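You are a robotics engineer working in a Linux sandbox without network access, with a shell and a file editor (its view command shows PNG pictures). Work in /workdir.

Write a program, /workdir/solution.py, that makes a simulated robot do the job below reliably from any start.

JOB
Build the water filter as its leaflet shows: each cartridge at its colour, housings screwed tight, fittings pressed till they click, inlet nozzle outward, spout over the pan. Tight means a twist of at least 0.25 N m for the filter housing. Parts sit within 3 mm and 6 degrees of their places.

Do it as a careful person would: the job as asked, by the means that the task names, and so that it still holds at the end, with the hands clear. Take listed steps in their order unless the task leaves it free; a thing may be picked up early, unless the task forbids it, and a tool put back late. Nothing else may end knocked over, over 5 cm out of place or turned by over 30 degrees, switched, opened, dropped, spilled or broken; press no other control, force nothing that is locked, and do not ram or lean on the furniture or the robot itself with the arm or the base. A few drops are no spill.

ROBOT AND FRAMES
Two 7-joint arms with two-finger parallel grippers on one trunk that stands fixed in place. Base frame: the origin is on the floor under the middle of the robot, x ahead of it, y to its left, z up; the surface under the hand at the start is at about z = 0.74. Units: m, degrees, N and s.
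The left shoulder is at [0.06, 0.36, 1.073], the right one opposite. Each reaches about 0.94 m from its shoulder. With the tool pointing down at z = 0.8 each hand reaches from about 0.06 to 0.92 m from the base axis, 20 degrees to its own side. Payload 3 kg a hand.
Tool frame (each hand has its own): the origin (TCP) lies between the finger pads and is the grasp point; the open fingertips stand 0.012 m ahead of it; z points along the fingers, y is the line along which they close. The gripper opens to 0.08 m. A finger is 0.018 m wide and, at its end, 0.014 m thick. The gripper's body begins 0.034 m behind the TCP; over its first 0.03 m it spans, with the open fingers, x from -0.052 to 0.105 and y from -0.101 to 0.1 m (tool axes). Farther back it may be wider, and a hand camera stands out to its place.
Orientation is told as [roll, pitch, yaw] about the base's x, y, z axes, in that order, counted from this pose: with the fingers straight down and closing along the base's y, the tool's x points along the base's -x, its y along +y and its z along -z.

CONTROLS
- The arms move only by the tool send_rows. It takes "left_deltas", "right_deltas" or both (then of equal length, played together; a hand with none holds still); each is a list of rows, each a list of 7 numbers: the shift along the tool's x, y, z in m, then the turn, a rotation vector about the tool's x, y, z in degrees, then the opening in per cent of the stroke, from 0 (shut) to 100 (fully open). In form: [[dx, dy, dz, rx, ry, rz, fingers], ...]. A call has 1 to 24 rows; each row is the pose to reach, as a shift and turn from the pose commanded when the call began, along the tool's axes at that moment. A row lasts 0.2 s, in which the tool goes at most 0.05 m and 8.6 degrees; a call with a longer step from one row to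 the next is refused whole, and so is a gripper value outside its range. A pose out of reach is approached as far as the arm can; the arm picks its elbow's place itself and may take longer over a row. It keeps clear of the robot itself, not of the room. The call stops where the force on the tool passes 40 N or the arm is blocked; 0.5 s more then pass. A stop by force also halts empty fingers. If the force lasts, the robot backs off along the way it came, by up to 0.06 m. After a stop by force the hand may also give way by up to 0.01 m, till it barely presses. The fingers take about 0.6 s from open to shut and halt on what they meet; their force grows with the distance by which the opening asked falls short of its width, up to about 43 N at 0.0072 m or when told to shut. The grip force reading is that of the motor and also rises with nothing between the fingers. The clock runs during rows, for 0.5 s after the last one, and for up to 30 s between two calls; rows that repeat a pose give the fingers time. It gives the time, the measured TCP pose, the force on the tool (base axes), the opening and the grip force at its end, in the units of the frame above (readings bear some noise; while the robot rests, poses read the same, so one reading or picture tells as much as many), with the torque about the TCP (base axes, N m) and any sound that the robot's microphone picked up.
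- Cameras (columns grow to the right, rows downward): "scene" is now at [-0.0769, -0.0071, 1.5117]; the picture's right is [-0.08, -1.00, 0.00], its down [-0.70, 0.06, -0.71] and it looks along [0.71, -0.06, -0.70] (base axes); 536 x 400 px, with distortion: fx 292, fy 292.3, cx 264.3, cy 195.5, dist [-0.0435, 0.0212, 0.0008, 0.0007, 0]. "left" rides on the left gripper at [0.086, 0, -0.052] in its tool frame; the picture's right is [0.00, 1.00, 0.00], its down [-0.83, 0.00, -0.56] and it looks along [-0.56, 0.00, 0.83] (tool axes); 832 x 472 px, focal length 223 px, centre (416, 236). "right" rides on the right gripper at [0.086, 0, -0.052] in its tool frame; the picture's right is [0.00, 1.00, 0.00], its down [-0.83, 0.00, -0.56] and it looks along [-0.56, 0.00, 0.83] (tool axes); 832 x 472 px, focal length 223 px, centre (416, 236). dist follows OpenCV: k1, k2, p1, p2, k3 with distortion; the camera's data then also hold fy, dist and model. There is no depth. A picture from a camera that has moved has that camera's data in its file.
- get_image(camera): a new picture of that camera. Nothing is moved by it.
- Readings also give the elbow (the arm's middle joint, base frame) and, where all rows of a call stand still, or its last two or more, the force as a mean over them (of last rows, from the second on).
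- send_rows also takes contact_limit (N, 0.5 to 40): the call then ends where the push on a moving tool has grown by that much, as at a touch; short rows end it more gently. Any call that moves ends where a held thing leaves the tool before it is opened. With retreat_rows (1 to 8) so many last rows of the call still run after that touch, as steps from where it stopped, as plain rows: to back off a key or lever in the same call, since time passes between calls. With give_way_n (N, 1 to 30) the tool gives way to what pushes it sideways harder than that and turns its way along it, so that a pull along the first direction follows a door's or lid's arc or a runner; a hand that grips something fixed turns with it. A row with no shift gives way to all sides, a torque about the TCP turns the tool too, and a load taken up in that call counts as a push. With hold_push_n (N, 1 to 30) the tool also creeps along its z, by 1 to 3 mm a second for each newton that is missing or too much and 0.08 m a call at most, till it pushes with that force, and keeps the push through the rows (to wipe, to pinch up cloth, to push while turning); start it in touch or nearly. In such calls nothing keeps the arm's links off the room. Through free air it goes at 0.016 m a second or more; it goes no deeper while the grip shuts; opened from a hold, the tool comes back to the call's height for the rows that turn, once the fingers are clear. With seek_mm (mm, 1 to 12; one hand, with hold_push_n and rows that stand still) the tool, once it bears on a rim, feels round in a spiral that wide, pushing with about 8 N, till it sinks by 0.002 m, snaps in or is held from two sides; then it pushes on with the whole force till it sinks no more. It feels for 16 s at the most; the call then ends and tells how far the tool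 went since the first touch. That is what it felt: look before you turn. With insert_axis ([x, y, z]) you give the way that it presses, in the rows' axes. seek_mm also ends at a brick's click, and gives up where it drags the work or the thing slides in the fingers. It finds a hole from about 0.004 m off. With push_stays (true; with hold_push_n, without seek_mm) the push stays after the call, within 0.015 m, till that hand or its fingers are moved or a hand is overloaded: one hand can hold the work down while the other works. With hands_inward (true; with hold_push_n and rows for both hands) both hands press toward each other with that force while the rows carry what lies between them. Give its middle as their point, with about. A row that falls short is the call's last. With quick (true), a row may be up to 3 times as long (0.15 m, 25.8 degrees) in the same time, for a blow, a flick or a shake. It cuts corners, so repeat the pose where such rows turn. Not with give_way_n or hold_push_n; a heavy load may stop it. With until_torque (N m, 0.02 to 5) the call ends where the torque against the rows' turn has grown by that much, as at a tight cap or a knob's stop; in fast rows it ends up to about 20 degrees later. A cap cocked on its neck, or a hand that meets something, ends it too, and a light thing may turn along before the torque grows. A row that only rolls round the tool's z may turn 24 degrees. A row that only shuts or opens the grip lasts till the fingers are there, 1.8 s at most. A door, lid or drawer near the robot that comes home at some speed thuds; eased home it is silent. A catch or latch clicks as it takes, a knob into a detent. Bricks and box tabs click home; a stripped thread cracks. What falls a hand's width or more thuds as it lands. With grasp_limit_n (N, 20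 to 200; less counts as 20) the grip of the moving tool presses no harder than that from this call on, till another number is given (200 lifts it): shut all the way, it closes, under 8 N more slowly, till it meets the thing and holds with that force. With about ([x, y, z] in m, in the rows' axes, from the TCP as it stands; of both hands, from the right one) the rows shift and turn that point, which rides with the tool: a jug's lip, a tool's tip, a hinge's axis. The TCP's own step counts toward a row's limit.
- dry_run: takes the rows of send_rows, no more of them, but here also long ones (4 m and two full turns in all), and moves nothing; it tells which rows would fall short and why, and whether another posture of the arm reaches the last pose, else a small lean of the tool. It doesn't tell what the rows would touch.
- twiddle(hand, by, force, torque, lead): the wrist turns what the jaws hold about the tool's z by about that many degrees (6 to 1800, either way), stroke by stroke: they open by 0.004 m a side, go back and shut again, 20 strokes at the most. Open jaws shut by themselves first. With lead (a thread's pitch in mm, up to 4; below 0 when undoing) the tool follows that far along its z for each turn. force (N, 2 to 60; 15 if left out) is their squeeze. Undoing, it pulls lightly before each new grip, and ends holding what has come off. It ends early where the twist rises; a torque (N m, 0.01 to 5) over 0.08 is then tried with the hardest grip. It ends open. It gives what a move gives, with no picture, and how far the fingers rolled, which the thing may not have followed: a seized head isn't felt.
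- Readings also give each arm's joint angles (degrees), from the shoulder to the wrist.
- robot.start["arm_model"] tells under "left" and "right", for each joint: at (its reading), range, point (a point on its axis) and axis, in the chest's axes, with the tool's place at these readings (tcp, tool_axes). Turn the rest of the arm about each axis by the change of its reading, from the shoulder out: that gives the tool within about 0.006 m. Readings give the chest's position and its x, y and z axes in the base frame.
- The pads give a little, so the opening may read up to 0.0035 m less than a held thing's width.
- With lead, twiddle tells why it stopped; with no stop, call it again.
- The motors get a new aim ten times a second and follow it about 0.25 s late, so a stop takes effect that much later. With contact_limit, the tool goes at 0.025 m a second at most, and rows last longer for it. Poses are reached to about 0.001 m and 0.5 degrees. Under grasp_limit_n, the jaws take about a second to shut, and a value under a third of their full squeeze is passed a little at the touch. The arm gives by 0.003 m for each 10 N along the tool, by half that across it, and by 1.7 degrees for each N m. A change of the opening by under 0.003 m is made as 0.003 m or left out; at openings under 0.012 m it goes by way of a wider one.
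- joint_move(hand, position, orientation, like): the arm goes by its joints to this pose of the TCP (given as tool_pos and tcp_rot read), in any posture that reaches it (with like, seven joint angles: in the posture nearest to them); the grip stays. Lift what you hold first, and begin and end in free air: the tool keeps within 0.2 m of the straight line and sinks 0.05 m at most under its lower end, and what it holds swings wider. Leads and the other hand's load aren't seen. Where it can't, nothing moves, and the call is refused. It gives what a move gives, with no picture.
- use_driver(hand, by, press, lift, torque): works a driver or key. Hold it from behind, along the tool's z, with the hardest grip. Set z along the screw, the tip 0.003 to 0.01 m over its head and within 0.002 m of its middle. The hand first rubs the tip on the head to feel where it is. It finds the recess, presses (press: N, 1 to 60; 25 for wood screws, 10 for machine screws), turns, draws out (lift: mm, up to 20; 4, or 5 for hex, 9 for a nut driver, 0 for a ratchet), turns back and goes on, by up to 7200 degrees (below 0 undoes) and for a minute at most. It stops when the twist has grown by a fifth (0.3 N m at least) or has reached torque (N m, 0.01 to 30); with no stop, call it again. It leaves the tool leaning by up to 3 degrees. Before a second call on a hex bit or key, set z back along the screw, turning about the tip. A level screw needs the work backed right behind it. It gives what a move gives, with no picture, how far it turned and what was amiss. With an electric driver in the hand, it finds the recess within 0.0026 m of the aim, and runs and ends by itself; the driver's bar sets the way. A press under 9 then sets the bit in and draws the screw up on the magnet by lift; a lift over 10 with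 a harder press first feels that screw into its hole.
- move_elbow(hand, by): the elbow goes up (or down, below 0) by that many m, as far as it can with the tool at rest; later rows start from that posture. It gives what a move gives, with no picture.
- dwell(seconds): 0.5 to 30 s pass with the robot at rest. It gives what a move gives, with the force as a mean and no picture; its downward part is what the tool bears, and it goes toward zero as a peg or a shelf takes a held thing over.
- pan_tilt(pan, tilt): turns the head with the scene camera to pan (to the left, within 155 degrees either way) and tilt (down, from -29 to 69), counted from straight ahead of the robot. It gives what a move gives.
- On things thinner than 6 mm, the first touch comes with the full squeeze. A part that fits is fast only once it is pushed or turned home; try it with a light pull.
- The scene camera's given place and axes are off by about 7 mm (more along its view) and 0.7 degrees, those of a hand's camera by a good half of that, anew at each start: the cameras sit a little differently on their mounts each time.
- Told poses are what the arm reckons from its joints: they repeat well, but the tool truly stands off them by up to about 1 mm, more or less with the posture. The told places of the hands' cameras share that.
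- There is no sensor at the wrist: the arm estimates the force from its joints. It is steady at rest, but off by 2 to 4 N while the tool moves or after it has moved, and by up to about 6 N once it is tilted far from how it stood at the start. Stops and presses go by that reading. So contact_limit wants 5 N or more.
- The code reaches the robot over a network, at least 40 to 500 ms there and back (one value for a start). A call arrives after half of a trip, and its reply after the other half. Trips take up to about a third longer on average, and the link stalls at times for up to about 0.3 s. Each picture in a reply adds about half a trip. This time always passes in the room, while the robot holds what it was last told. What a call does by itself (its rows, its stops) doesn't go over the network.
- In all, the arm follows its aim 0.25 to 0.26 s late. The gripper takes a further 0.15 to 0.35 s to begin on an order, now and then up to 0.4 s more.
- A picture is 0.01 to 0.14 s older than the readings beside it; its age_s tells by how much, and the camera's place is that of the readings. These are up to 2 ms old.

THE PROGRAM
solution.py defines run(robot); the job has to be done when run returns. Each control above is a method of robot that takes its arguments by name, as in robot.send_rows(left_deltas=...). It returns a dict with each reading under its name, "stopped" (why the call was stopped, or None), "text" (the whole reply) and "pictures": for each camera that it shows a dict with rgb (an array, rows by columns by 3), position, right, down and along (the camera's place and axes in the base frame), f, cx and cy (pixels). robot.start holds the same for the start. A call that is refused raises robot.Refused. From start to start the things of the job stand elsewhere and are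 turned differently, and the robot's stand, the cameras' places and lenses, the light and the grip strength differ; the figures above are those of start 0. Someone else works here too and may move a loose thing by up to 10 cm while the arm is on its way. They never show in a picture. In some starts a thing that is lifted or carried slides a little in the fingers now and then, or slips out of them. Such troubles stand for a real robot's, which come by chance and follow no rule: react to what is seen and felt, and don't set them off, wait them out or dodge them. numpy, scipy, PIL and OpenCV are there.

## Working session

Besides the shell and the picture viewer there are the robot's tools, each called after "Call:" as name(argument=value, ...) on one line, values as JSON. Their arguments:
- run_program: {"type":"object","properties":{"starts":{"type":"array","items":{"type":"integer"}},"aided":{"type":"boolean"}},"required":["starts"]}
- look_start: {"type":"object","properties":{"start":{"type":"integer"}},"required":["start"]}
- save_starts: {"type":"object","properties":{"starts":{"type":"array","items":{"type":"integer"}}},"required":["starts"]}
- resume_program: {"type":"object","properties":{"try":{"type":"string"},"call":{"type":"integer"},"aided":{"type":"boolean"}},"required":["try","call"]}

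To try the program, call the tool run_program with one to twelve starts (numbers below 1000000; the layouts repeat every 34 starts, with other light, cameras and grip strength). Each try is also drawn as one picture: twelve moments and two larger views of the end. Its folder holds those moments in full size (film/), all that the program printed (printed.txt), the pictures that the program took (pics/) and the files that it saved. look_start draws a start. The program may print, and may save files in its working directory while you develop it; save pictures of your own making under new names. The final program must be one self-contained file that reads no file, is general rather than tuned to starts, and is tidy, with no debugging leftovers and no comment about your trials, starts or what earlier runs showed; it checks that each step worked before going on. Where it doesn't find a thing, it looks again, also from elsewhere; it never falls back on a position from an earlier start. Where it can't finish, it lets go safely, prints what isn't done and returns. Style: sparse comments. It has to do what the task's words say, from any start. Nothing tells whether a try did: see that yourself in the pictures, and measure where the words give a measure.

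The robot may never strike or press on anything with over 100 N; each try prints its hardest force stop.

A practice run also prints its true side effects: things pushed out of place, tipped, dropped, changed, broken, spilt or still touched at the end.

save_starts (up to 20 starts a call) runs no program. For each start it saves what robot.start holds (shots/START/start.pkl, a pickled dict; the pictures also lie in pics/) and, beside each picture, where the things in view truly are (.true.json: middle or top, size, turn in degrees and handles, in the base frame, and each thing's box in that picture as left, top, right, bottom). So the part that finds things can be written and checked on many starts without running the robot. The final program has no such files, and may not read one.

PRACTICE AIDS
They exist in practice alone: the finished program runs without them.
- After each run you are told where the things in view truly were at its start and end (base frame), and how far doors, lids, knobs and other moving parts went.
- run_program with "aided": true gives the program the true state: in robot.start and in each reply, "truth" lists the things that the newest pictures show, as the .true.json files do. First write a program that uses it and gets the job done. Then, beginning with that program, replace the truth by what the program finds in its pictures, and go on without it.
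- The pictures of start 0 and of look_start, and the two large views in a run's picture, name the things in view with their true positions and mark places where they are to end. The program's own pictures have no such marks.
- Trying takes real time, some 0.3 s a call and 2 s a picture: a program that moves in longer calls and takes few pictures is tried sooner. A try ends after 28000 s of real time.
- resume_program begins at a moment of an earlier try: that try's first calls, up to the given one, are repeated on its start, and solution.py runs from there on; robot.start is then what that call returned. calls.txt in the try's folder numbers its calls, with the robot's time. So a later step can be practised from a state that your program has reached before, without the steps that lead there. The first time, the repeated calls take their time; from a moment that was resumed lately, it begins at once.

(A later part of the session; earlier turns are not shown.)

```bash
cd /workdir && cat src/i_job.py
```

```text
# The leaflet's steps, and the way through them.


class Seat:
    """Where a part belongs.

    Counted from there in mm, it comes in from entry, is in below inside, and is let go of at hold.
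    The shut hand may go lower than that by sink.
    """

    def __init__(self, kind, at, z, entry, inside, snaps=False, hold=0, yaws=(0,)):
        self.kind, self.pose, self.snaps, self.yaws = kind, kind.standing(*at, z), snaps, np.array(yaws)
        self.entry, self.inside, self.hold = entry / 1e3, inside / 1e3, hold / 1e3
        self.sink = 0.015 if kind is RING else 0.0012 * snaps

    def targets(self):
        return np.vstack([self.kind.alike(pose) for pose in lifted(self.pose, self.hold) @ turn(Z, self.yaws)])

    def misfit(self, part):
        """How far a part is beside and above this seat, and by how many degrees it is askew."""
        offset = place(part.pose) - place(self.pose)
        return norm(offset[:2]), offset[2], mismatch(self.kind, self.targets(), part.pose)[1].min()

    def has(self, part):
        """Whether the part is in this seat, though maybe not home."""
        limits = 0.003 + self.kind.radius / 6, min(self.entry, 0.02), 45 if part.fast else 20
        return np.all(np.less(self.misfit(part), (0.018, 0.02, 35) if self.kind is RING else limits))

    def is_astride(self, ring):
        """Whether a ring lies on top of its boss, too far off the middle to be pressed down."""
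        beside, above, _ = self.misfit(ring)
        return beside > (0.003, 0.001)[ring.pushes % 2] and above > 0.005

    def is_home(self, part, slack):
        if self.snaps or self.kind is HOUSING and not part.fast:
            return part.fast
        limits = 0.0025, min(0.004, self.entry / 2), max(3, np.degrees(0.002 / self.kind.radius))
        return np.all(np.less(self.misfit(part), np.multiply(limits, slack + (part.fast and not self.hold))))


STEPS = [[Seat(LINK, (-50, 92), 782.3, 11, 5, True), Seat(LINK, (-50, 26), 782.3, 11, 5, True),
          Seat(SIEVE, (-50, 150), 779.5, 16, 5)],
         [Seat(STOPPER, (-50, -24), 782.3, 11, 6, True), Seat(VALVE, (-50, -66), 781.5, 12, 7.5, True),
          Seat(ELBOW, (-50, 150), 780, 27, 8, True)],
         [Seat(COLLAR, (45, -135), 779.5, 20, 12), Seat(KNOB, (-50, -66), 803, 13.5, 7, True),
          Seat(PAN, (-40, -135), 779.7, 7, 2.2)],
         [*[Seat(RING, at, 779.5, 30, 30, hold=28) for at in BOSSES], Seat(GRID, (-40, -135), 782, 17.5, 7)],
         [Seat(kind, at, 791.3, 20.5, 9) for kind, at in zip(CARTRIDGES, BOSSES)],
         [Seat(HOUSING, at, 783.5, 106, 12, hold=7.5) for at in BOSSES],
         [Seat(SPOUT, (45, -135), 782.2, 17, 4, True)]]
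SPOUT_STAND = Seat(SPOUT, (154.7, -184.8), 751, 18.5, 5.5, yaws=range(0, 360, 15))
STAGES = 'direct', 'stand', 'fetch'
# How far short of lying a part may be let go of, as a slope: slim parts tip onto their sides, the collar onto its foot.
SLANTS = {SPOUT: (0, 0.2), COLLAR: (0.36, 0.6), **dict.fromkeys((LINK, SIEVE, STOPPER, VALVE, ELBOW), (0, 0.5))}
PAN_FRAME = np.array([-0.04, -0.135, 0.78])
SPOTS = np.array([PAN_FRAME, *itertools.product((-0.16, -0.23), np.arange(-0.36, 0.5, 0.06), [TABLE])])


class Job(Worker):
    def where(self, part):
        return self.arm.pose @ part.pose if part.held else part.pose

    def resting(self, part, seat, poses, extra=0.0):
        """Free places on a level top for a part turned like these poses, with costs. Large parts wait at the sides."""
        kind, others, waits = part.kind, self.bench.known(part)[len(FIXED):], part.kind is not seat.kind
        turned = (turn(Z, np.arange(0, 360, 30))[:, None] @ frame(poses[:, :3, :3])).reshape(-1, 4, 4)
        turned = lifted(turned, 0.0003 - apply(turned, kind.cloud.points)[..., 2].min(1))
        upright, way = (abs(turned[:, 2, 2]) > 0.95).all(), norm((SPOTS - place(self.where(part)))[:, :2])
        costs = 2 * way + 3 * norm(SPOTS - place(seat.pose))
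        costs += waits * (3 * (kind in LARGE) * (abs(SPOTS[:, 1]) < 0.28) + 5 * (way < 0.08))
        costs[0] = costs.min() if upright and kind.radius < 0.036 and not waits else np.inf
        costs[distance(others + BOARD[:1], SPOTS + Z * 0.02) < min(kind.radius, 0.055) + 0.005] = np.inf
        costs += 30 * np.maximum(kind.radius + 0.04 - distance(others + ROOM[1:], SPOTS), 0)
        best = leading(SPOTS[:, 1] > 0.03, costs, 2)
        targets = (shift(SPOTS[best])[:, None] @ turned).reshape(-1, 4, 4)
        costs = np.repeat(costs[best] - costs.min(), len(turned)) + np.resize(extra, len(targets))
        costs += 0.7 * (1 + targets[:, 0, 2]) * (not upright)
        free = kind.cloud.clearance(targets, others + BOARD[:1] + ROOM[1:]) > 0.012
        targets, costs = targets[free], costs[free]
        if upright:
            return targets, costs
        drops = 0, 0.004, 0.009, 0.016, 0.028
        return np.vstack([lifted(targets, d) for d in drops]), np.concatenate([costs + 270 * d for d in drops])

    def direct(self, part, seat, obstacles):
        """A plan that takes the part to its seat in one go."""
        goals = seat.targets(), 0
        plan = abs(part.pose[2, 2]) > 0.9 and Planner(part, obstacles, self.arms, 22).best(*goals, 3, seat.sink)
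        return plan or Planner(part, obstacles, self.arms).best(*goals, 1, seat.sink)

    def stand(self, part, seat, obstacles):
        """A plan that stands the part up where there is room to take it from above."""
        if part.kind is SPOUT:
            return seat.kind is SPOUT and not SPOUT_STAND.has(part) and self.direct(part, SPOUT_STAND, obstacles)
        goals = self.resting(part, seat, np.array([SAME, turn(X, 180)][:1 + part.kind.ends]))
        plan = abs(part.pose[2, 2]) > 0.9 and Planner(part, obstacles, self.arms, 22).best(*goals)
        return plan or Planner(part, obstacles, self.arms).best(*goals)

    def fetch(self, part, seat, obstacles):
        """A plan that lays the part on its side on the front of the table, or so nearly that it tips over by itself."""
        kind, up = part.kind, part.pose[2, :3]
        if abs(up[2]) > 0.7:
            sides = kind.flats if kind.turns else circle(1, 1, 8)
            poses = np.array([swing(unit(side + slant * (Z if kind is COLLAR else up)), Z)
                              for slant in SLANTS.get(kind, (0,)) for side in sides])
            extra = 3 * abs(poses[:, 2, 2]) + 3 * (kind is SPOUT) * (poses[:, 2, 1] > 0)
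            return Planner(part, obstacles, self.arms).best(*self.resting(part, seat, poses, extra))
        goals = self.resting(part, seat, kind.levelled(part.pose)[None])
        plan = Planner(part, obstacles, self.arms, 55).best(*goals)
        if not (plan and plan.cost < 4.5):
            return Planner(part, obstacles, self.arms, 55, rough=True).best(*goals) or plan
        return plan

    def stages(self, part, seat):
        """The stages that would bring a part on toward the seat, or out of the way if it isn't its turn."""
        upright = part.pose[2, 2] > 0.7 or part.kind.ends and part.pose[2, 2] < -0.7
        if part.kind is not seat.kind:
            return STAGES[1:] if upright or part.kind in LARGE else STAGES[2:]
        return STAGES[:1] if part.stage == 'stand' and upright else STAGES[:2] if part.stage == 'fetch' else STAGES

    def best_move(self, parts, seat, without=(), more=()):
        """A good plan of the earliest stage that has one, or else the cheapest.

        It is made as if some parts were gone, or more solids there.
        """
        plans = []
        for k, stage in enumerate(STAGES):
            for part in (p for p in parts if stage in self.stages(p, seat)):
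                plan = getattr(self, stage)(part, seat, self.bench.known(part, *without) + list(more))
                if plan:
                    plan.cost, plan.stage = plan.cost + 4 * k, stage
                    plans.append(plan)
            if any(plan.cost < 4 * k + 8 for plan in plans):
                break
        return min(plans, key=lambda plan: plan.cost, default=None)

    def make_room(self, parts, seat, depth=0):
        """A plan that moves aside something that keeps the hand from these parts, or from the seat."""
        points = np.array([place(p.pose) + Z * 0.04 for p in parts] + [place(seat.pose)])
        near = sorted(self.bench.loose(*parts), key=lambda other: distance(other.solids(), points).min())[:6]
        if not self.best_move(parts, seat, near):
            return None
        suspects = next(([other] for other in near if self.best_move(parts, seat, [other])), near[:3])
        plan = next(filter(None, (self.best_move([other], seat) for other in suspects)), None)
        return plan or not depth and self.make_room(suspects[:1], seat, 1)

    def in_the_way(self, parts, seat):
        """Loose parts that lie on the seat, or that would be shut in behind the filter once it stands tall."""
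        loose = self.bench.loose(*parts)
        yield from (p for p in loose if seat.kind.cloud.clearance(seat.pose, p.solids())[0] < 0.002)
        tall = [solid for later in STEPS[5] for solid in moved(later.pose, HOUSING.solids)]
        for part in (p for p in loose if seat.kind in CARTRIDGES and p.kind in (HOUSING, SPOUT)):
            behind = part.pose[0, 3] > 0.08 and abs(part.pose[1, 3]) < 0.3 and not SPOUT_STAND.has(part)
            if behind and not self.best_move([part], seat, self.bench.loose(), tall):
                yield part

    def move(self, parts, seat):
        """Take one of the parts a stage nearer to the seat, or first what is in the way."""
        choices = itertools.chain(([other] for other in self.in_the_way(parts, seat)), [parts])
        plan = next(filter(None, (self.best_move(some, seat) or self.make_room(some, seat) for some in choices)), None)
        if not plan:
            for part in parts:
                part.stage, part.pushes = None, 0
                self.study(part)
            raise Trouble(f"the {seat.kind.name} can't be got at")
        self.take(plan)
        plan.part.stage = plan.stage
        if plan.stage == 'direct':
            self.insert(seat)
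        elif plan.stage == 'stand' and plan.part.kind is SPOUT:
            self.insert(SPOUT_STAND)
        else:
            self.set_down(*plan.goals)

    def advance(self, seat, slack):
        """Do the next thing toward filling a seat."""
        for part in self.bench.missing():
            if part.last is not None and part.pose is None:
                self.search(part)
                part.last = None
        parts = [p for p in self.bench.loose() if p.kind is seat.kind]
        part = next((p for p in parts if seat.has(p)), None)
        if not parts:
            self.search(self.bench.missing(seat.kind)[0])
        elif not part:
            self.move(parts, seat)
        elif seat.is_home(part, slack):
            askew = self.bearing(seat, part) if seat.kind in HANDLES else 0
            if abs(askew) > 3 * slack:
                return self.swivel(seat, part, askew)
            part.seat = seat
            self.relatch(seat)
            self.review(seat)
        elif seat.kind is HOUSING and part.pushes < (4 if seat.misfit(part)[1] > 0.003 else 2):
            self.screw(seat, part)
        elif seat.kind is RING and part.pushes < 4 and seat.is_astride(part):
            self.centre(seat, part)
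        elif part.pushes < (5 if seat.kind is RING else 2 * seat.snaps):
            self.press(seat, part)
        else:
            self.move([part], seat)

    def relatch(self, seat):
        """If a catch has popped and not clicked since, press the fittings till it does, from this seat outward."""
        fitted = {p.seat: p for p in self.bench.placed() if p.seat and p.seat.snaps}
        unlatched = lambda: len(fitted) - sum(arm.clicks for arm in self.arms)
        covered = [VALVE] * any(other.kind is KNOB for other in fitted)
        for other in sorted(fitted, key=lambda other: norm(place(other.pose) - place(seat.pose))):
            if unlatched() > 0 and other.kind not in covered:
                try:
                    self.press(other, fitted[other])
                except Trouble:
                    self.recover(other)
        if unlatched() > 0:
            print('A catch has popped, and no fitting has clicked again.')
        self.arm.clicks += unlatched()

    def review(self, seat):
        """Before the housings go on and at the end, see that what only rests in its seat is still there."""
        kinds = CARTRIDGES if seat.kind in CARTRIDGES else [PAN, GRID] * (seat.kind is SPOUT)
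        parts = [p for p in self.bench.placed() if p.seat and p.kind in kinds]
        if parts and len(parts) == len(kinds):
            middle = np.mean([place(p.pose) for p in parts], 0)
            self.audit(self.observe(middle, 0.04 * len(parts), 2, [], *parts), parts)

    def recover(self, seat=None):
        """Put down what is held, on a stand, on a free place or else right below, and go up."""
        arm = self.arm
        for remedy in range(0 if seat else 2, 4):
            try:
                pose = arm.load and arm.load.kind.levelled(self.where(arm.load))
                if arm.load and remedy == 0 and arm.load.kind is SPOUT and pose[2, 2] > 0.7:
                    self.insert(SPOUT_STAND)
                elif arm.load and remedy == 1:
                    self.set_down(*self.resting(arm.load, seat, pose[None]))
                elif arm.load and remedy > 1:
                    arm.slide(lifted(arm.pose, TABLE - arm.pose[2, 3]), 0.004, contact_limit=5)
                    self.release().lose()
                if not arm.load:
                    return arm.escape(self.obstacles())
            except Trouble:
                continue

    def reconsider(self, seat, thorough):
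        """After repeated trouble, look afresh at the loose parts round the seat, or at all of them."""
        self.park()
        for part in self.bench.loose():
            if thorough:
                part.lose()
            elif norm(place(part.pose) - place(seat.pose)) < part.kind.radius + 0.07:
                self.study(part)
        if thorough:
            self.bench.take_stock(self.survey())

    def empty_seats(self):
        """The seats that are still to be filled, step by step."""
        filled = [part.seat for part in self.bench.parts]
        return list(filter(None, ([seat for seat in step if seat not in filled] for step in STEPS)))

    def build(self):
        tries, troubles = collections.Counter(), collections.Counter()
        while self.empty_seats():
            seat = min(self.empty_seats()[0], key=lambda seat: tries[seat] // 12)
            tries[seat] += 1
            if tries[seat] > 36:
                raise Trouble(f"the {seat.kind.name} can't be fitted")
            try:
                if troubles[seat] >= 4:
                    troubles[seat] = 0
                    self.reconsider(seat, tries[seat] > 10)
                self.advance(seat, 1 + max(tries[seat] - 5, 0) / 12)
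            except (Trouble, ValueError, IndexError) as trouble:
                print('Trying again:', trouble)
                troubles[seat] += 1
                self.recover(seat)


def run(robot):
    job = Job(robot)
    try:
        job.begin(robot)
        job.build()
    except Trouble as trouble:
        print('Stopped:', trouble)
    finally:
        job.recover()
    try:
        job.park()
    except Trouble:
        print("The arm couldn't be drawn back.")
    if job.empty_seats():
        print('Not fitted:', ', '.join(seat.kind.name for step in job.empty_seats() for seat in step))
```

```bash
cd /workdir && cat src/h_hands.py; cat dev/lib.py
```

```text
# Taking parts, setting them down and fastening them.

PROBES = np.array([(0, 0), (1.2, 0), (-1.2, 0), (0, 1.1), (0, -1.1), (2.3, 0), (-2.3, 0),
                   *itertools.product((1.3, -1.3), repeat=2), (3.5, 0), (-3.5, 0), (4.8, 0), (-4.8, 0)]) / 1e3
PUSHES = (20, 27, 34)
TIGHT = (LINK, SIEVE, STOPPER, VALVE, KNOB)
# For pressing from above: the opening on the way down, the opening at work, and the fingertips' depth below the top.
TOPS = {LINK: (0.022, 0.022, 0), RING: (0.046, 0.046, 0), VALVE: (0.026, 0.0085, 0.0103), SPOUT: (0.03, 0, 0.047)}
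# For turning a part in its socket: the place to hold it, the tool's yaw there, and the opening.
HANDLES = {ELBOW: ((0, 0, 0.008), 90, 0.045), SPOUT: ((-0.044, 0, 0.073), 0, 0.03)}


class Worker(Lookout):
    def take(self, plan):
        part, arm = plan.part, self.use(plan.arm)
        before, obstacles = part.pose, self.obstacles()
        hover = backed(before @ plan.tool, 0.04)
        part.failed.append(hover)
        arm.rise(obstacles)
        arm.grip(plan.gap)
        if not arm.fly(hover, plan.posture, obstacles, 0.93):
            self.park()
            if not arm.fly(hover, plan.posture, obstacles, 0.93):
                raise Trouble('there is no free way')
        views = [arm.look()]
        self.audit(views, [p for p in self.bench.loose() if p.kind in LARGE])
        arm.glide(hover, obstacles)
        views.append(arm.look())
        part.failed.pop()
        studied, part.studied = part.studied, []
        seen = self.locate(part, views + studied, True) and part.trust > 0.08
        if not (seen or studied) or np.any(np.array(mismatch(part.kind, before, part.pose)) > (0.008, 14)):
            self.study(part, views[:1])
            raise Trouble(f'the {part.kind.name} lies otherwise than it seemed')
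        self.audit(views[1:], [] if studied else [part])
        grasp = frame((spin(Z * rotvec(part.pose @ inverse(before))[2]) @ hover)[:3, :3], place(part.pose @ plan.tool))
        try:
            as_it_lay = self.close_on(plan, grasp)
        except Trouble:
            arm.escape(self.obstacles())
            self.study(part)
            raise
        if not arm.slide(lifted(arm.pose, 0.008), 0.002, contact_limit=10):
            arm.slide(grasp, 0.002, contact_limit=5)
            self.release().fast = True
            part.failed.append(grasp)
            raise Trouble(f'the {part.kind.name} holds against a pull')
        arm.glide(lifted(arm.pose, 0.032), self.obstacles())
        self.inspect(as_it_lay)

    def close_on(self, plan, grasp):
        """Go down and shut the fingers; how the part lay between them before."""
        part, arm, obstacles = plan.part, plan.arm, self.obstacles()
        grasps = backed(grasp, np.arange(5) * 0.0005)
        room = hand_clearance(grasps, plan.gap, obstacles, 0.0003)
        if room.max() < -0.0007:
            raise Trouble('there is no room for the fingers')
        grasp = grasps[(room - 0.2 * np.arange(5) * 0.0005).argmax()]
        part.failed.append(grasp)
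        arm.glide(backed(grasp, 0.04), obstacles)
        arm.glide((lifted if part.kind is RING else backed)(grasp, 0.004), obstacles)
        if part.kind is RING:
            short = arm.lower(grasp, 5)
            # With a slanted hand, the finger that rests inside the ring sinks as it shuts.
            arm.slide(lifted(arm.pose, max(abs(grasp[2, 1]) * (plan.gap - 0.005) / 2 - 0.0005, 0)), 0.002)
        else:
            arm.slide(grasp, 0.001, contact_limit=7)
            short = abs(arm.pose[2, 3] - grasp[2, 3])
        if short > 0.0028:
            raise Trouble('the fingers have met something')
        arm.grip(0)
        skew = norm(rotvec(plan.tool @ inverse(plan.closed)))
        as_planned = -0.0038 < arm.gap - plan.width < 0.002 + skew * part.kind.radius
        # A small part that has turned between the closing fingers can still be fetched.
        caught = plan.stage == 'fetch' and part.kind in SMALL and 0.006 < arm.gap < plan.width
        if not as_planned and not (caught and self.pads_are_free(part)):
            arm.grip(plan.gap)
            raise Trouble(f'the fingers have missed the {part.kind.name}')
        held = as_it_lay = inverse(arm.pose) @ part.pose
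        if as_planned and arm.gap - plan.width < 0.002:
            # The pads centre and square what they hold, but leave it as it lay within their plane.
            ideal = inverse(plan.closed)
            held = ideal @ plan.tool @ held
            held = nudge(ideal, np.r_[place(held) - place(ideal), rotvec(held @ inverse(ideal))] * (1, 0, 1, 0, 1, 0))
        arm.hold(part, held)
        part.failed.pop()
        part.fast, part.pushes = False, 0
        return as_it_lay

    def pads_are_free(self, part):
        """Whether nothing known but this part can be what the fingers have shut on."""
        return hand_clearance(self.arm.pose[None], self.arm.gap - 0.005, self.obstacles(part))[0] > -0.0015

    def carry(self, targets, extra, height, sink=0.0):
        """Bring the held part to that height above the best of the targets; that target."""
        arm, obstacles = self.arm, self.obstacles()
        tools = targets @ inverse(arm.load.pose)
        room = way_off(tools, np.full(len(tools), arm.gap), obstacles, sink)
        costs = extra + comfort(tools[:, 2, 2]) + np.where(room > -0.0025, np.minimum(room_cost(room), 3), np.inf)
        above = np.min([hand_clearance(lifted(tools, rise), arm.gap, obstacles, 0.01) for rise in (0.08, 0.1, 0.12)], 0)
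        return targets[arm.reach(tools, costs + np.clip(1 - above / 0.01, 0, 1), obstacles, height)]

    def release(self, pose=None):
        """Open as wide as there is room for, and draw back the clearest way; pose is the part's, if that is known."""
        arm, part = self.arm, self.arm.let_go()
        part.pose = part.pose if pose is None else pose
        part.trust = 0.3 * (mismatch(part.kind, part.kind.levelled(part.pose), part.pose)[1] < 8)
        gaps = np.minimum(0.08, arm.gap + np.array([0.026, 0.018, 0.012, 0.008, 0.0045]))
        free = hand_clearance(np.array([arm.pose] * len(gaps)), gaps, self.obstacles(part)) > 0.001
        arm.grip(gaps[free.argmax() if free.any() and part.kind is not RING else -1])
        back = -arm.pose[:3, 2]
        legs = [shift(np.outer(np.linspace(0.004, 0.045, 10), way)) @ arm.pose for way in (Z, unit(Z + back), back)]
        arm.glide(max(legs, key=lambda leg: arm.clearance(leg, self.obstacles(), 0.003).sum())[-1], self.obstacles())
        return part

    def set_down(self, targets, extra):
        tool = self.carry(targets, extra, 0.012) @ inverse(self.arm.load.pose)
        self.arm.lower(tool, 5)
        self.check(self.release(), True)

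    def sight(self, seat, target, height):
        """Hold the part that high above its seat, and see how it sits in the fingers and where the seat is."""
        if not self.arm.slide(lifted(target @ inverse(self.arm.load.pose), height + 0.006), 0.005, contact_limit=6):
            raise Trouble(f'the {seat.kind.name} has met something above its seat')
        self.register([self.inspect()], place(target))

    def enter(self, seat, target, forces):
        """Feel for the way into the seat; the tool's pose for the part at home, and how far above that it is."""
        arm, clicks, tries = self.arm, self.arm.clicks, 2
        if seat.entry > 0.03:
            self.sight(seat, target, seat.entry)
        for probes in (PROBES[:5], PROBES):
            height, across = min(seat.entry, 0.03), unit(np.cross(arm.pose[:3, 1], Z))
            self.sight(seat, target, height)
            for a, b in probes:
                tool = shift(a * across + b * np.cross(Z, across)) @ target @ inverse(arm.load.pose)
                arm.slide(lifted(tool, height + 0.003), 0.004)
                for force in forces:
                    height = arm.lower(tool, force)
                    # Held from the side, a part that is pushed hard on the rim turns between the pads.
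                    on_rim = force > 10 and height > seat.entry - 0.003 and tool[2, 2] > -0.85
                    if height < 0.003 or arm.clicks > clicks or on_rim:
                        break
                if height > seat.entry + 0.002:
                    raise Trouble(f'the {seat.kind.name} has met something above its seat')
                if tries and seat.kind in TIGHT and seat.inside <= height < seat.entry - 0.004 and arm.clicks == clicks:
                    (tool, height), tries = self.wriggle(tool, height, force), tries - 1
                if height < seat.inside or arm.clicks > clicks:
                    return tool, height
                arm.slide(lifted(arm.pose, 0.003), 0.004)
            arm.slide(lifted(arm.pose, max(min(seat.entry, 0.03) - height, 0)), 0.004)
        raise Trouble(f"the {seat.kind.name} doesn't go in")

    def wriggle(self, tool, height, force):
        """Tilt a stuck part about its lower end; the tool's pose with which it goes deepest, and how high it stays."""
        arm, tried = self.arm, [(tool, height)]
        end = place(tool @ arm.load.pose) - Z * arm.load.kind.middle
        for tilt in (3.5, -3.5, 7, -7, None):
            trial = min(tried, key=lambda t: t[1])[0] if tilt is None else about(end, turn(tool[:3, 1], tilt)) @ tool
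            arm.slide(lifted(arm.pose, max(height + 0.002 - tried[-1][1], 0.0005)), 0.004)
            arm.slide(lifted(trial, max(height + 0.002, tried[-1][1])), 0.004)
            tried.append((trial, arm.lower(trial, force)))
            if tried[-1][1] < max(0.003, height - 0.0028):
                break
        return tried[-1]

    def insert(self, seat):
        arm, part, clicks = self.arm, self.arm.load, self.arm.clicks
        target = lifted(self.carry(seat.targets(), 0, seat.entry - seat.hold + 0.008, seat.sink), -seat.hold)
        firm = seat.snaps and norm(place(inverse(part.pose))[:2]) < 0.012
        tool, height = self.enter(seat, target, (6, 12, 20) if firm else (6, 10) if seat.snaps else (5,))
        for force in PUSHES if firm else ():
            if arm.clicks == clicks:
                arm.lower(tool, force)
        part.fast = arm.clicks > clicks if seat.snaps else height < 0.002 and not seat.hold
        self.release(target if seat.snaps and part.fast else None)
        if seat.snaps and (part.fast or arm.clicks > clicks):
            part.pose, part.fast = target, True
        else:
            part.pose = lifted(seat.pose, 0.003) if part.kind is RING else part.pose
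            self.check(part, seat is SPOUT_STAND)

    def come_over(self, part, point, yaws, gap):
        """Bring the tool straight above a point of a seated part; its pose at that point."""
        arm, part.studied = self.use(self.handy(point)), []
        arm.rise(self.obstacles(), point[2] + 0.04)
        arm.grip(gap)
        tools = shift(point) @ turn(Z, yaws) @ DOWN
        costs = room_cost(way_in(tools, np.full(len(tools), gap), self.obstacles(part)) + 0.001)
        return tools[arm.reach(tools, costs, self.obstacles(), 0.035)]

    def press(self, seat, part):
        """Press a part home: a link on both caps, the valve and a ring on their shoulders, the spout by its pipe."""
        wide, gap, below = TOPS.get(part.kind, (0, 0, 0))
        yaws = np.arange(0, 360, 180 if part.kind in (LINK, SPOUT) else 30)
        yaws = RANDOM.permutation(yaws)[:3] if part.kind is RING and part.pushes else yaws
        tool = self.come_over(part, place(seat.pose) + Z * (part.kind.middle - below + 0.012), yaws, wide)
        arm, clicks, part.pushes = self.arm, self.arm.clicks, part.pushes + 1
        self.register([arm.look()], place(seat.pose))
        arm.glide(lifted(tool, max(part.pose[2, 3] - seat.pose[2, 3], 0) + 0.004), self.obstacles())
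        arm.grip(gap)
        for force in PUSHES if seat.snaps else (10,):
            if arm.clicks == clicks:
                arm.lower(tool, force)
        arm.grip(wide)
        arm.slide(lifted(tool, below + 0.03))
        part.fast = arm.clicks > clicks or part.seat is seat
        if part.fast:
            part.pose = part.kind.nearest(seat.pose, part.pose)
        else:
            self.check(part)

    def swivel(self, seat, part, askew):
        """Turn the elbow or the spout back by that many degrees. Its catch pops, and should click again."""
        handle, yaw, gap = HANDLES[part.kind]
        tool = self.come_over(part, apply(part.pose, handle), askew + yaw + np.array([0, 180]), gap)
        arm, clicks = self.arm, self.arm.clicks
        if not arm.slide(tool, 0.003, contact_limit=8):
            raise Trouble(f'the fingers have met the {part.kind.name}')
        arm.grip(0)
        arm.slide(about(place(seat.pose), turn(Z, -askew)) @ tool, 0.0005, until_torque=0.6)
        arm.grip(gap)
        arm.slide(lifted(arm.pose, 0.05))
        part.pose, part.fast, part.pushes = seat.pose, arm.clicks >= clicks, 0

    def centre(self, seat, part):
        """Sweep a ring that lies across its boss to the middle."""
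        offset = (place(part.pose) - place(seat.pose)) * (1, 1, 0)
        yaws = np.degrees(np.arctan2(offset[1], offset[0])) + np.array([90, 270, 75, 105, 255, 285])
        tool = self.come_over(part, place(seat.pose) + offset / 2 + Z * 0.012, yaws, 0.08)
        arm, part.pushes = self.arm, part.pushes + 1
        arm.slide(tool, 0.003, contact_limit=6)
        arm.opening = 0.056
        arm.slide(shift(-offset / 2) @ arm.pose, 0.001, contact_limit=8)
        arm.grip(0.07)
        arm.slide(lifted(arm.pose, 0.04))
        part.pose = lifted(seat.pose, 0.006)
        self.check(part)

    def screw(self, seat, part):
        """Turn a housing by its cap till the twist rises; one that has seized too high is undone first."""
        cap = place(part.pose) + Z * (HOUSING.middle - 0.007)
        tool = self.come_over(part, np.r_[(cap + place(seat.pose))[:2] / 2, cap[2]], np.arange(0, 360, 15), 0.072)
        arm, part.pushes = self.arm, part.pushes + 1
        if not arm.slide(tool, 0.003, contact_limit=8):
            raise Trouble('the fingers have met the housing')
        if part.fast:
            arm.call('twiddle', hand=arm.side, by=-450, force=30, torque=0.8, lead=-3)
        arm.call('twiddle', hand=arm.side, by=1200, force=20, torque=0.45, lead=3)
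        part.fast = 'twist at the wrist rose' in arm.text
        part.pose = lifted(part.pose, max(arm.pose[2, 3] - tool[2, 3], seat.pose[2, 3] - part.pose[2, 3]))
        arm.grip(0.072)
        arm.glide(lifted(arm.pose, 0.035), self.obstacles())
        self.check(part)
import glob, pickle, os, time, sys
for _f in sorted(glob.glob('/workdir/src/[a-z]_*.py')): exec(compile(open(_f).read(), _f, 'exec'))
from view import sheet, load
np.set_printoptions(precision=3, suppress=True, linewidth=200)
CAM = frame(np.array([[0, 1, 0], [-0.8265, 0, -0.563], [-0.563, 0, 0.8265]]).T, (0.086, 0, -0.052))
class FakeArm:
    def __init__(s, side): s.side = side; s.mount = CAM; s.anchor = SAME; s.gap = 0.08; s.balance = np.ones(3)
def campose(P):
    u, _, v = np.linalg.svd(np.c_[P['right'], P['down'], P['along']]); return frame(u @ v, P['position'])
def toolpose(r, side): return frame(Rotation.from_euler('xyz', r[side + '_tcp_rot'], degrees=True).as_matrix(), r[side + '_tool_pos']) @ DOWN
def mkview(arm, d, fix=SAME):
    arm.gap = d.get('gap', 0.08); arm.told = d['pose'] if 'pose' in d else fix @ campose(d['pic']) @ inverse(CAM)
    v = View(arm, d['pic']); v.target = d.get('target'); return v
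def cal(arm, views, key):
    f = f'/workdir/dev/cache/cal{key}.pkl'
    if not os.path.exists(f):
        e = calibrate(arm, views); pickle.dump((arm.mount, arm.anchor, arm.balance, e), open(f, 'wb'))
    arm.mount, arm.anchor, arm.balance, arm.e = pickle.load(open(f, 'rb'))
def session(s):
    d = f'/workdir/runs/007_start{s}'; st = pickle.load(open(d + '/start.pkl', 'rb')); out = {}
    for c in 'LR':
        arm = FakeArm(c)
        for f in sorted(glob.glob(f'{d}/{c}_*.pkl'), key=lambda f: f[-7:]): out.setdefault(f.split('_')[-2], []).append(mkview(arm, pickle.load(open(f, 'rb'))))
        cal(arm, [v for v in out['base'] if v.arm is arm], f's{s}{c}')
    for t in st['truth']: t['p'] = np.array(t['centre']) - place(st['S'])
    return st, out
SETS = {int(d.split('start')[1]): d for d in sorted(glob.glob('/workdir/runs/00[45]_start*')) if os.path.exists(d + '/R4.pkl')}
def survey(s):
    d = SETS[s]; st = pickle.load(open(d + '/start.pkl', 'rb')); out = []; r = pickle.load(open(f'/workdir/shots/{s}/start.pkl', 'rb'))
    for c, side in zip('LR', ('left', 'right')):
        arm = FakeArm(c); fix = toolpose(r, side) @ CAM @ inverse(campose(r['pictures'][side]))
        vs = [mkview(arm, pickle.load(open(f'{d}/{c}{k}.pkl', 'rb')), fix) for k in range(5)]; cal(arm, vs, f'{s}{c}'); out += vs
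    st['S'] = shift(st['C'] - [0.0005, 0, 0])
    for t in st['truth']: t['p'] = np.array(t['centre']) - place(st['S'])
    return st, out
def outline_px(v, solids, T, step=0.001):
    eye = apply(inverse(T), place(v.pose)); P = np.vstack([s.outline(eye, step)[0] for s in solids])
    ok = (cast(solids, eye, P - eye, 1e-4) > 0.999) & (distance(solids, P) > -1e-4); P = apply(T, P[ok]); return P[apply(inverse(v.pose), P)[:, 2] > 0.01]
def draw(v, solids, T, half=None, size=240, step=0.001, centre=None):
    P = outline_px(v, solids, T, step); c = place(T) if centre is None else np.array(centre); eye = place(v.pose)
    half = half or (norm(P - c).max() * 1.25 if len(P) else 0.03)
    a = unit(c - eye); r = unit(np.cross(a, Z + 0.05 * X)); d = np.cross(a, r); t = np.linspace(-half, half, size)
    im = cv2.remap(v.rgb, v.project(c + t[None, :, None] * r + t[:, None, None] * d).astype(np.float32), None, cv2.INTER_CUBIC)
    Q = eye + (P - eye) * (norm(c - eye) / ((P - eye) @ a))[:, None] - c
    uv = np.round((np.c_[Q @ r, Q @ d] / half + 1) / 2 * (size - 1)).astype(int); uv = uv[((uv >= 0) & (uv < size)).all(1)]
    im[uv[:, 1], uv[:, 0]] = (0, 255, 0); return im
def overlay(v, items, step=0.002):
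    im = v.rgb.copy()
    for solids, T in items:
        uv = np.round(v.project(outline_px(v, solids, T, step))).astype(int); uv = uv[((uv >= 0) & (uv < v.size)).all(1)]; im[uv[:, 1], uv[:, 0]] = (0, 255, 0)
    return im
def label(im, text):
    im = np.ascontiguousarray(im)
    for k, t in enumerate(text.split('\n')):
        cv2.putText(im, t, (2, 11 + 12 * k), 0, 0.38, (0, 0, 0), 3); cv2.putText(im, t, (2, 11 + 12 * k), 0, 0.38, (255, 255, 0), 1)
    return im
def show(S,f,w,size=300):
    kind=S.kind; rel=inverse(w.pose)@f.pose
    P,n,off,st=w.edges(kind.seen,rel,1.5); m=np.minimum(2*st,1)*np.exp(-(off/0.8)**2)
    c=w.view.project(place(f.pose)[None])[0]; uv=w.view.pixels(apply(rel,P)); h=abs(uv-c).max()*1.2
    M=np.array([[size/2/h,0,size/2-c[0]*size/2/h],[0,size/2/h,size/2-c[1]*size/2/h]])
    im=cv2.warpAffine((255*(w.view.rgb/255.)**0.7).astype(np.uint8),M,(size,size),flags=cv2.INTER_CUBIC)
    for (u,v),k in zip(uv@M[:,:2].T+M[:,2],m): cv2.circle(im,(int(u),int(v)),1,(int(255*(1-k)),int(255*k),0),-1)
    return im
ims=[]
KINDS={k.name:k for k in LARGE+SMALL}
def loadv(f):
    d=pickle.load(open(f,'rb')); a=FakeArm('x'); a.anchor,a.mount,a.balance,a.told,a.gap=d['anchor'],d['mount'],d['balance'],d['tool'],d['gap']
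    L=d['lens']; v=View(a,dict(rgb=d['rgb'],f=L[0,0],cx=L[0,2]+0.5,cy=L[1,2]+0.5)); v.parts=[(KINDS[n],(a.anchor@a.told@T if h else T)) for n,T,h in d['parts'] if T is not None]; v.name=os.path.basename(f)[:-4]; return v
def crop(v,c,half=0.04,size=400,lines=False):
    im=draw(v,[s for k,T in v.parts for s in moved(T,k.solids) if norm(place(T)-c)<half*1.5]+SOCKETS if lines else ROOM[3:],SAME,half,size,centre=c); return label((255*(im/255.)**0.8).astype(np.uint8),v.name)
def RUN(r): return glob.glob(f'/workdir/runs/{r}')[0] if '_' in r else None
class RArm(FakeArm):
    load = None
    pose = property(lambda s: s.anchor @ s.told)
    def look(s): return s.view
def replay(run, n, *more):
    """A Lookout as it was at view n; job.views has that view and the more."""
    job = Job.__new__(Job); job.bench = Bench(); job.views = []
    for k in (n, *more)[::-1]:
        d = pickle.load(open(f'/workdir/runs/{run}/v{k:03d}.pkl', 'rb')); a = RArm(d['side'])
        a.anchor, a.mount, a.balance, a.told, a.gap = d['anchor'], d['mount'], d['balance'], d['tool'], d['gap']
        L = d['lens']; a.view = View(a, dict(rgb=cv2.imdecode(d['png'], 1), f=L[0, 0], cx=L[0, 2] + 0.5, cy=L[1, 2] + 0.5)); a.view.n = k; job.views.insert(0, a.view)
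    for p, (_, T, h) in zip(job.bench.parts, d['parts']):
        p.pose, p.held = T, h
        if h: a.load = p
    job.arm, job.arms = a, [a]
    return job
def bright(im, g=0.75): return (255 * (im / 255.) ** g).astype(np.uint8)
def part_of(job, name, near=None):
    ps = [p for p in job.bench.parts if name in p.kind.name and p.pose is not None]
    return min(ps, key=lambda p: norm(place(job.where(p)) - np.array(near) / 1e3)) if near is not None else ps[0]
def checkpoint(run, call):
    """The Job as it was at a checkpoint (no robot)."""
    d = pickle.load(open(f'/workdir/runs/{run}/ck{call:04d}.pkl', 'rb'))
    class R: start = d['start']
    job = Job(R); parts = job.bench.parts; seats = [s for step in STEPS for s in step]
    for a, s in zip(job.arms, d['arms']): vars(a).update({'datum': s['anchor'], **s})
    for p, s in zip(parts, d['parts']): vars(p).update(s, studied=[])
    job.arm = job.arms[d['arm']]
    for k, v in d['done'].items(): parts[v].seat = seats[k]
    return job
def mm(T): return (place(T) * 1e3).round(1)
def showplan(pl): return f'{pl.cost:.1f} {pl.arm.side[0]} w{pl.width * 1e3:.0f}+{(pl.gap - pl.width) * 1e3:.0f} lean {angle((pl.part.pose @ pl.tool)[:3, 2], -Z):.0f} tcp {mm(pl.tool)}' if pl else 'none'
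def real_arms(job, run):
    ck = pickle.load(open(sorted(glob.glob(f'/workdir/runs/{run}/ck*.pkl'))[0], 'rb')); arms = []
    for s in ck['arms']:
        a = Arm.__new__(Arm); vars(a).update(s); a.load = None; arms.append(a)
    job.arms = arms
```

```bash
cd /workdir && cat src/e_bench.py; sed -n 1,240p src/a_geom.py
```

```text
# What is on the bench, and finding it.

LARGE = [CARTRIDGES[2], HOUSING, CARTRIDGES[1], CARTRIDGES[0], SPOUT]
SMALL = [RING, COLLAR, PAN, KNOB, LINK, GRID, ELBOW, SIEVE, VALVE, STOPPER]
BENCH = (-0.36, 0.24), (-0.56, 0.6)


class Part:
    """One part: its pose is None while it is missing, and counts from the tool while it is held.

    last: where it went missing. failed: the tool poses with which it couldn't be taken. stage: how it was set down.
    trust: how sure its way of lying is. studied: views of it from all sides, if it hasn't been touched since.
    pushes: how often it was pressed or screwed. fast: whether it was felt or heard to be home. seat: where it is set.
    """

    def __init__(self, kind):
        self.kind, self.failed, self.studied, self.pushes, self.trust = kind, [], [], 0, 0.0
        self.held = self.fast = False
        self.pose = self.last = self.stage = self.seat = None

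    def settle(self, found, pose):
        self.pose, self.trust = pose, min(found.lead, 0.3)

    def solids(self):
        return moved(self.pose, self.kind.solids)

    def lose(self):
        self.last, self.pose, self.stage, self.seat, self.studied = self.pose, None, None, None, []


class Bench:
    def __init__(self):
        self.parts = [Part(kind) for kind in LARGE + SMALL for _ in range({HOUSING: 3, RING: 3, LINK: 2}.get(kind, 1))]
        self.vacant = []

    def placed(self, *without):
        return [p for p in self.parts if p.pose is not None and not p.held and p not in without]

    def loose(self, *without):
        return [p for p in self.placed(*without) if not p.seat]

    def known(self, *without):
        return FIXED + [solid for p in self.placed(*without) for solid in p.solids()]

    def unsure(self):
        """Where the tall parts that are missing may be."""
        solids = moved(SPOUT.homes[0], SPOUT.solids) if self.missing(SPOUT) else []
        for last in (p.last for p in self.missing() if p.kind in LARGE):
            anywhere = block((-380, 240), (-440, 640), (740, 875), 'any')
            solids.append(anywhere if last is None else post(740, 875, 300, 'any', at=place(last)[:2] * 1e3))
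        return solids

    def missing(self, kind=None):
        return [p for p in self.parts if p.pose is None and kind in (None, p.kind)]

    def taken(self, point):
        """Whether a point lies in a known part, its hollows included, or where a close look has shown nothing."""
        parts = self.known()[len(FIXED):]
        return distance(ROOM[1:] + self.vacant + [Solid(s.pose, s.half, '', s.is_round) for s in parts], point) < 0.002

    def sweep(self, kind, views, area, tries, least):
        """Look for the missing parts of one kind: on their stands, and wherever their colour shows in the area."""
        grid = lattice(*area, (0.744, 0.79 + min(kind.radius, 0.07)), 0.004)
        for home in kind.homes:
            if self.missing(kind) and not self.taken(apply(home, kind.points[0])):
                search = Search(kind, views, self.known(), place(home), 0.01)
                found = search.best([], [home])
                if found and found.edges > 0.38 and found.seen > 0.5 and mismatch(kind, home, found.pose)[0] < 0.006:
                    self.missing(kind)[0].settle(found, search.rested(found).pose)
        if not self.missing(kind):
            return
        for spot in hot_spots([Window(view, self.known()) for view in views], kind.key, grid, 40):
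            if self.missing(kind) and tries >= 0 and not self.taken(spot):
                search = Search(kind, views, self.known(), spot, kind.radius)
                found = search.best(search.around(spot))
                if not found or found.edges < 0.22:
                    continue
                afloat = kind.cloud.clearance(found.pose, self.known(*self.loose()))[0] > 0.007
                if found.quality > least + 0.2 * afloat and not self.taken(place(found.pose)):
                    self.missing(kind)[0].settle(found, search.rested(found).pose)
                else:
                    tries -= 1

    def take_stock(self, views):
        rounds = (LARGE, 1, 0.55), (LARGE, 2, 0.48), (SMALL, 2, 0.6), (SMALL, 3, 0.54), (LARGE + SMALL, 6, 0.46)
        for kinds, tries, least in rounds:
            for kind in kinds:
                if self.missing(kind):
                    self.sweep(kind, views, BENCH, tries, least)
import collections
import contextlib
import copy
import functools
import itertools

import cv2
import numpy as np
from scipy import ndimage
from scipy.spatial.transform import Rotation

# Geometry. Poses are 4x4 matrices, single or stacked; shapes are written in mm and held in m.

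X, Y, Z = np.eye(3)
SAME = np.eye(4)
RANDOM = np.random.default_rng(0)


def norm(v):
    return np.linalg.norm(v, axis=-1)


def unit(v):
    return v / (norm(v)[..., None] + 1e-12)


def frame(R=np.eye(3), p=(0, 0, 0)):
    T = np.tile(SAME, np.broadcast_shapes(np.shape(R)[:-2], np.shape(p)[:-1]) + (1, 1))
    T[..., :3, :3], T[..., :3, 3] = R, p
    return T


def place(T):
    return T[..., :3, 3]


def shift(*p):
    return frame(p=p[0] if len(p) == 1 else p)


def lifted(poses, height):
    return shift(Z * np.asarray(height)[..., None]) @ poses


def spin(vector):
    vector = np.asarray(vector, float)
    return frame(Rotation.from_rotvec(vector.reshape(-1, 3)).as_matrix().reshape(*vector.shape, 3))


def turn(axis, degrees):
    return spin(unit(np.asarray(axis, float)) * np.radians(degrees)[..., None])


def inverse(T):
    R = T[..., :3, :3].swapaxes(-1, -2)
    return frame(R, -(R @ T[..., :3, 3:])[..., 0])


def apply(T, points):
    return np.asarray(points) @ T[..., :3, :3].swapaxes(-1, -2) + (place(T) if T.ndim == 2 else place(T)[..., None, :])


def rotvec(T):
    return Rotation.from_matrix(T[..., :3, :3].reshape(-1, 3, 3)).as_rotvec().reshape(*T.shape[:-2], 3)


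def angle(a, b):
    return np.degrees(np.arccos(np.clip((unit(a) * unit(b)).sum(-1), -1, 1)))


def swing(a, b):
    """The smallest turn that takes direction a to direction b."""
    return turn(np.cross(a, b) + 1e-9 * np.cross(a, [0.6, 0.8, 1e-3]), angle(a, b))


def about(point, T):
    return shift(point) @ T @ shift(-np.asarray(point))


def nudge(T, step):
    """T shifted by step[:3] and turned about its own origin by step[3:], along the outer axes."""
    return shift(step[..., :3]) @ about(place(T), spin(step[..., 3:])) @ T


def between(a, b, share):
    step = np.r_[place(b) - place(a), rotvec(b @ inverse(a))]
    return nudge(a, np.asarray(share)[..., None] * step)


def spread(half, step):
    n = max(1, int(2 * half / step))
    return (np.arange(n) + 0.5) / n * 2 - 1


def circle(radius, step, least=6):
    a = np.linspace(0, 2 * np.pi, max(least, int(2 * np.pi * radius / step)), endpoint=False)
    return np.c_[np.cos(a), np.sin(a), a * 0]


class Solid:
    """A box, or a cylinder along its own z that may be hollow."""

    def __init__(self, pose, half, colour, is_round=False, bore=0.0):
        self.pose, self.half, self.colour, self.is_round, self.bore = pose, np.array(half), colour, is_round, bore

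    def moved(self, T):
        return Solid(T @ self.pose, self.half, self.colour, self.is_round, self.bore)

    def local(self, points):
        return (points - place(self.pose)) @ self.pose[:3, :3]

    def corners(self):
        return apply(self.pose, self.half * list(itertools.product((-1, 1), repeat=3)))

    def distance(self, points):
        x, y, z = np.moveaxis(self.local(points), -1, 0)
        if self.is_round:
            radius = np.sqrt(x * x + y * y)
            x, y = np.maximum(radius - self.half[0], (self.bore or -1) - radius), -1
        else:
            x, y = abs(x) - self.half[0], abs(y) - self.half[1]
        z = abs(z) - self.half[2]
        outside = np.sqrt(np.maximum(x, 0) ** 2 + np.maximum(y, 0) ** 2 + np.maximum(z, 0) ** 2)
        return outside + np.minimum(np.maximum(np.maximum(x, y), z), 0)

    def cast(self, eye, rays, shrink=0.0):
        """The multiple of each ray at which it first meets the solid, or infinity."""
        o = np.moveaxis(self.local(eye), -1, 0)
        d = np.moveaxis(rays @ self.pose[:3, :3], -1, 0) + 1e-12
        half, enter, leave = self.half - shrink, -np.inf, np.inf
        for k in (2,) if self.is_round else (0, 1, 2):
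            middle, span = -o[k] / d[k], half[k] / abs(d[k])
            enter, leave = np.maximum(enter, middle - span), np.minimum(leave, middle + span)
        if self.is_round:
            square = d[0] ** 2 + d[1] ** 2
            middle = -(o[0] * d[0] + o[1] * d[1]) / square
            miss = o[0] ** 2 + o[1] ** 2 - middle ** 2 * square
            span = np.sqrt(np.maximum(half[0] ** 2 - miss, 0) / square)
            enter, leave = np.maximum(enter, middle - span), np.minimum(leave, middle + span)
            if self.bore:
                span = np.sqrt(np.maximum((self.bore + shrink) ** 2 - miss, 0) / square)
                enter = np.where(abs(enter - middle) < span, middle + span, enter)
        return np.where((enter < leave) & (enter > 0), enter, np.inf)

    def outline(self, eye, step):
        """Points and directions along the edges and the silhouette, hidden ones too."""
        points, along = [], []
        if self.is_round:
            for radius, end in itertools.product(filter(None, (self.half[0], self.bore)), (-1, 1)):
                ring = circle(radius, step, 12)
                points.append(ring * radius + Z * end * self.half[2])
                along.append(np.cross(Z, ring))
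            o, t = self.local(eye), spread(self.half[2], step)
            for side in (-1, 1):
                a = np.arctan2(o[1], o[0]) + side * np.arccos(min(1, self.half[0] / (np.hypot(o[0], o[1]) + 1e-9)))
                points.append(np.c_[t * 0 + np.cos(a), t * 0 + np.sin(a), t] * self.half)
                along.append(np.tile(Z, (len(t), 1)))
        else:
            for k, u, v in itertools.product(range(3), (-1, 1), (-1, 1)):
                t = spread(self.half[k], step)
                points.append(np.roll(np.c_[t, t * 0 + u, t * 0 + v], k, 1) * self.half)
                along.append(np.tile(np.eye(3)[k], (len(t), 1)))
        return apply(self.pose, np.vstack(points)), np.vstack(along) @ self.pose[:3, :3].T

    def patches(self, step):
        """Middles of small pieces of the surface, and their outward areas."""
        points, areas, (a, _, h) = [], [], self.half
        if self.is_round:
            heights = spread(h, step) * h
            for (radius, side), z in itertools.product(((a, 1), (self.bore, -1))[:1 + bool(self.bore)], heights):
                ring = circle(radius, step)
                points.append(ring * radius + Z * z)
                areas.append(ring * side * 4 * np.pi * radius * h / len(ring) / len(heights))
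            radii = (a + self.bore) / 2 + spread((a - self.bore) / 2, step) * (a - self.bore) / 2
            for radius, end in itertools.product(radii, (-1, 1)):
                ring = circle(radius, step, 3)
                points.append(ring * radius + Z * end * h)
                areas.append(ring * 0 + Z * end * 2 * np.pi * radius * (a - self.bore) / len(ring) / len(radii))
        else:
            for k, end in itertools.product(range(3), (-1, 1)):
                _, b, c = np.roll(self.half, -k)
                face = np.roll(list(itertools.product([end], spread(b, step), spread(c, step))), k, 1)
                points.append(face * self.half)
                areas.append(face * 0 + np.eye(3)[k] * end * 4 * b * c / len(face))
        return apply(self.pose, np.vstack(points)), np.vstack(areas) @ self.pose[:3, :3].T


def rod(a, b, diameter, colour='', bore=0.0):
    a, b = np.array(a) / 1e3, np.array(b) / 1e3
    half = diameter / 2e3, diameter / 2e3, norm(b - a) / 2
    return Solid(shift((a + b) / 2) @ swing(Z, unit(b - a)), half, colour, True, bore / 2e3)


def post(z0, z1, diameter, colour='', bore=0.0, at=(0, 0)):
    return rod((*at, z0), (*at, z1), diameter, colour, bore)


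def block(xs, ys, zs, colour=''):
    bounds = np.array([xs, ys, zs]) / 1e3
    return Solid(shift(bounds.mean(1)), abs(bounds[:, 1] - bounds[:, 0]) / 2, colour)


def moved(T, solids):
    return [solid.moved(T) for solid in solids]


def distance(solids, points):
    return np.min([solid.distance(points) for solid in solids], 0)


def cast(solids, eye, rays, shrink=0.0):
    return np.min([solid.cast(eye, rays, shrink) for solid in solids], 0)


class Cloud:
    """Points all over some solids, in small groups, for testing many poses against obstacles at once."""

    def __init__(self, solids, step):
        points = np.vstack([p for s in solids for p in (s.patches(step)[0], s.outline(X, step)[0])])
        self.points = points[distance(solids, points) > -1e-4]
        groups = [self.points]
        while len(groups[0]) > 24:
            groups = [half for g in groups for half in np.array_split(g[g[:, np.ptp(g, axis=0).argmax()].argsort()], 2)]
        self.groups = np.array([np.resize(g, groups[0].shape) for g in groups])
        self.middles = self.groups.mean(1)
        self.radii = norm(self.groups - self.middles[:, None]).max(1)

    def clearance(self, poses, obstacles, cap=0.02):
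        """The least distance to the obstacles at each pose; it is exact up to cap, unless they overlap by far."""
        poses = poses.reshape(-1, 4, 4)
        if len(poses) > 3000:
            return np.concatenate([self.clearance(poses[k:k + 3000], obstacles, cap)
                                   for k in range(0, len(poses), 3000)])
        least, size = np.full(len(poses), cap), norm(self.points).max()
        for solid in obstacles:
            near = np.flatnonzero((solid.distance(place(poses)) < size + least) & (least > min(cap, 0) - 0.002))
            if len(near):
                n, g = np.nonzero(solid.distance(apply(poses[near], self.middles)) < self.radii + least[near, None])
                np.minimum.at(least, near[n], solid.distance(apply(poses[near[n]], self.groups[g])).min(1))
        return least
```

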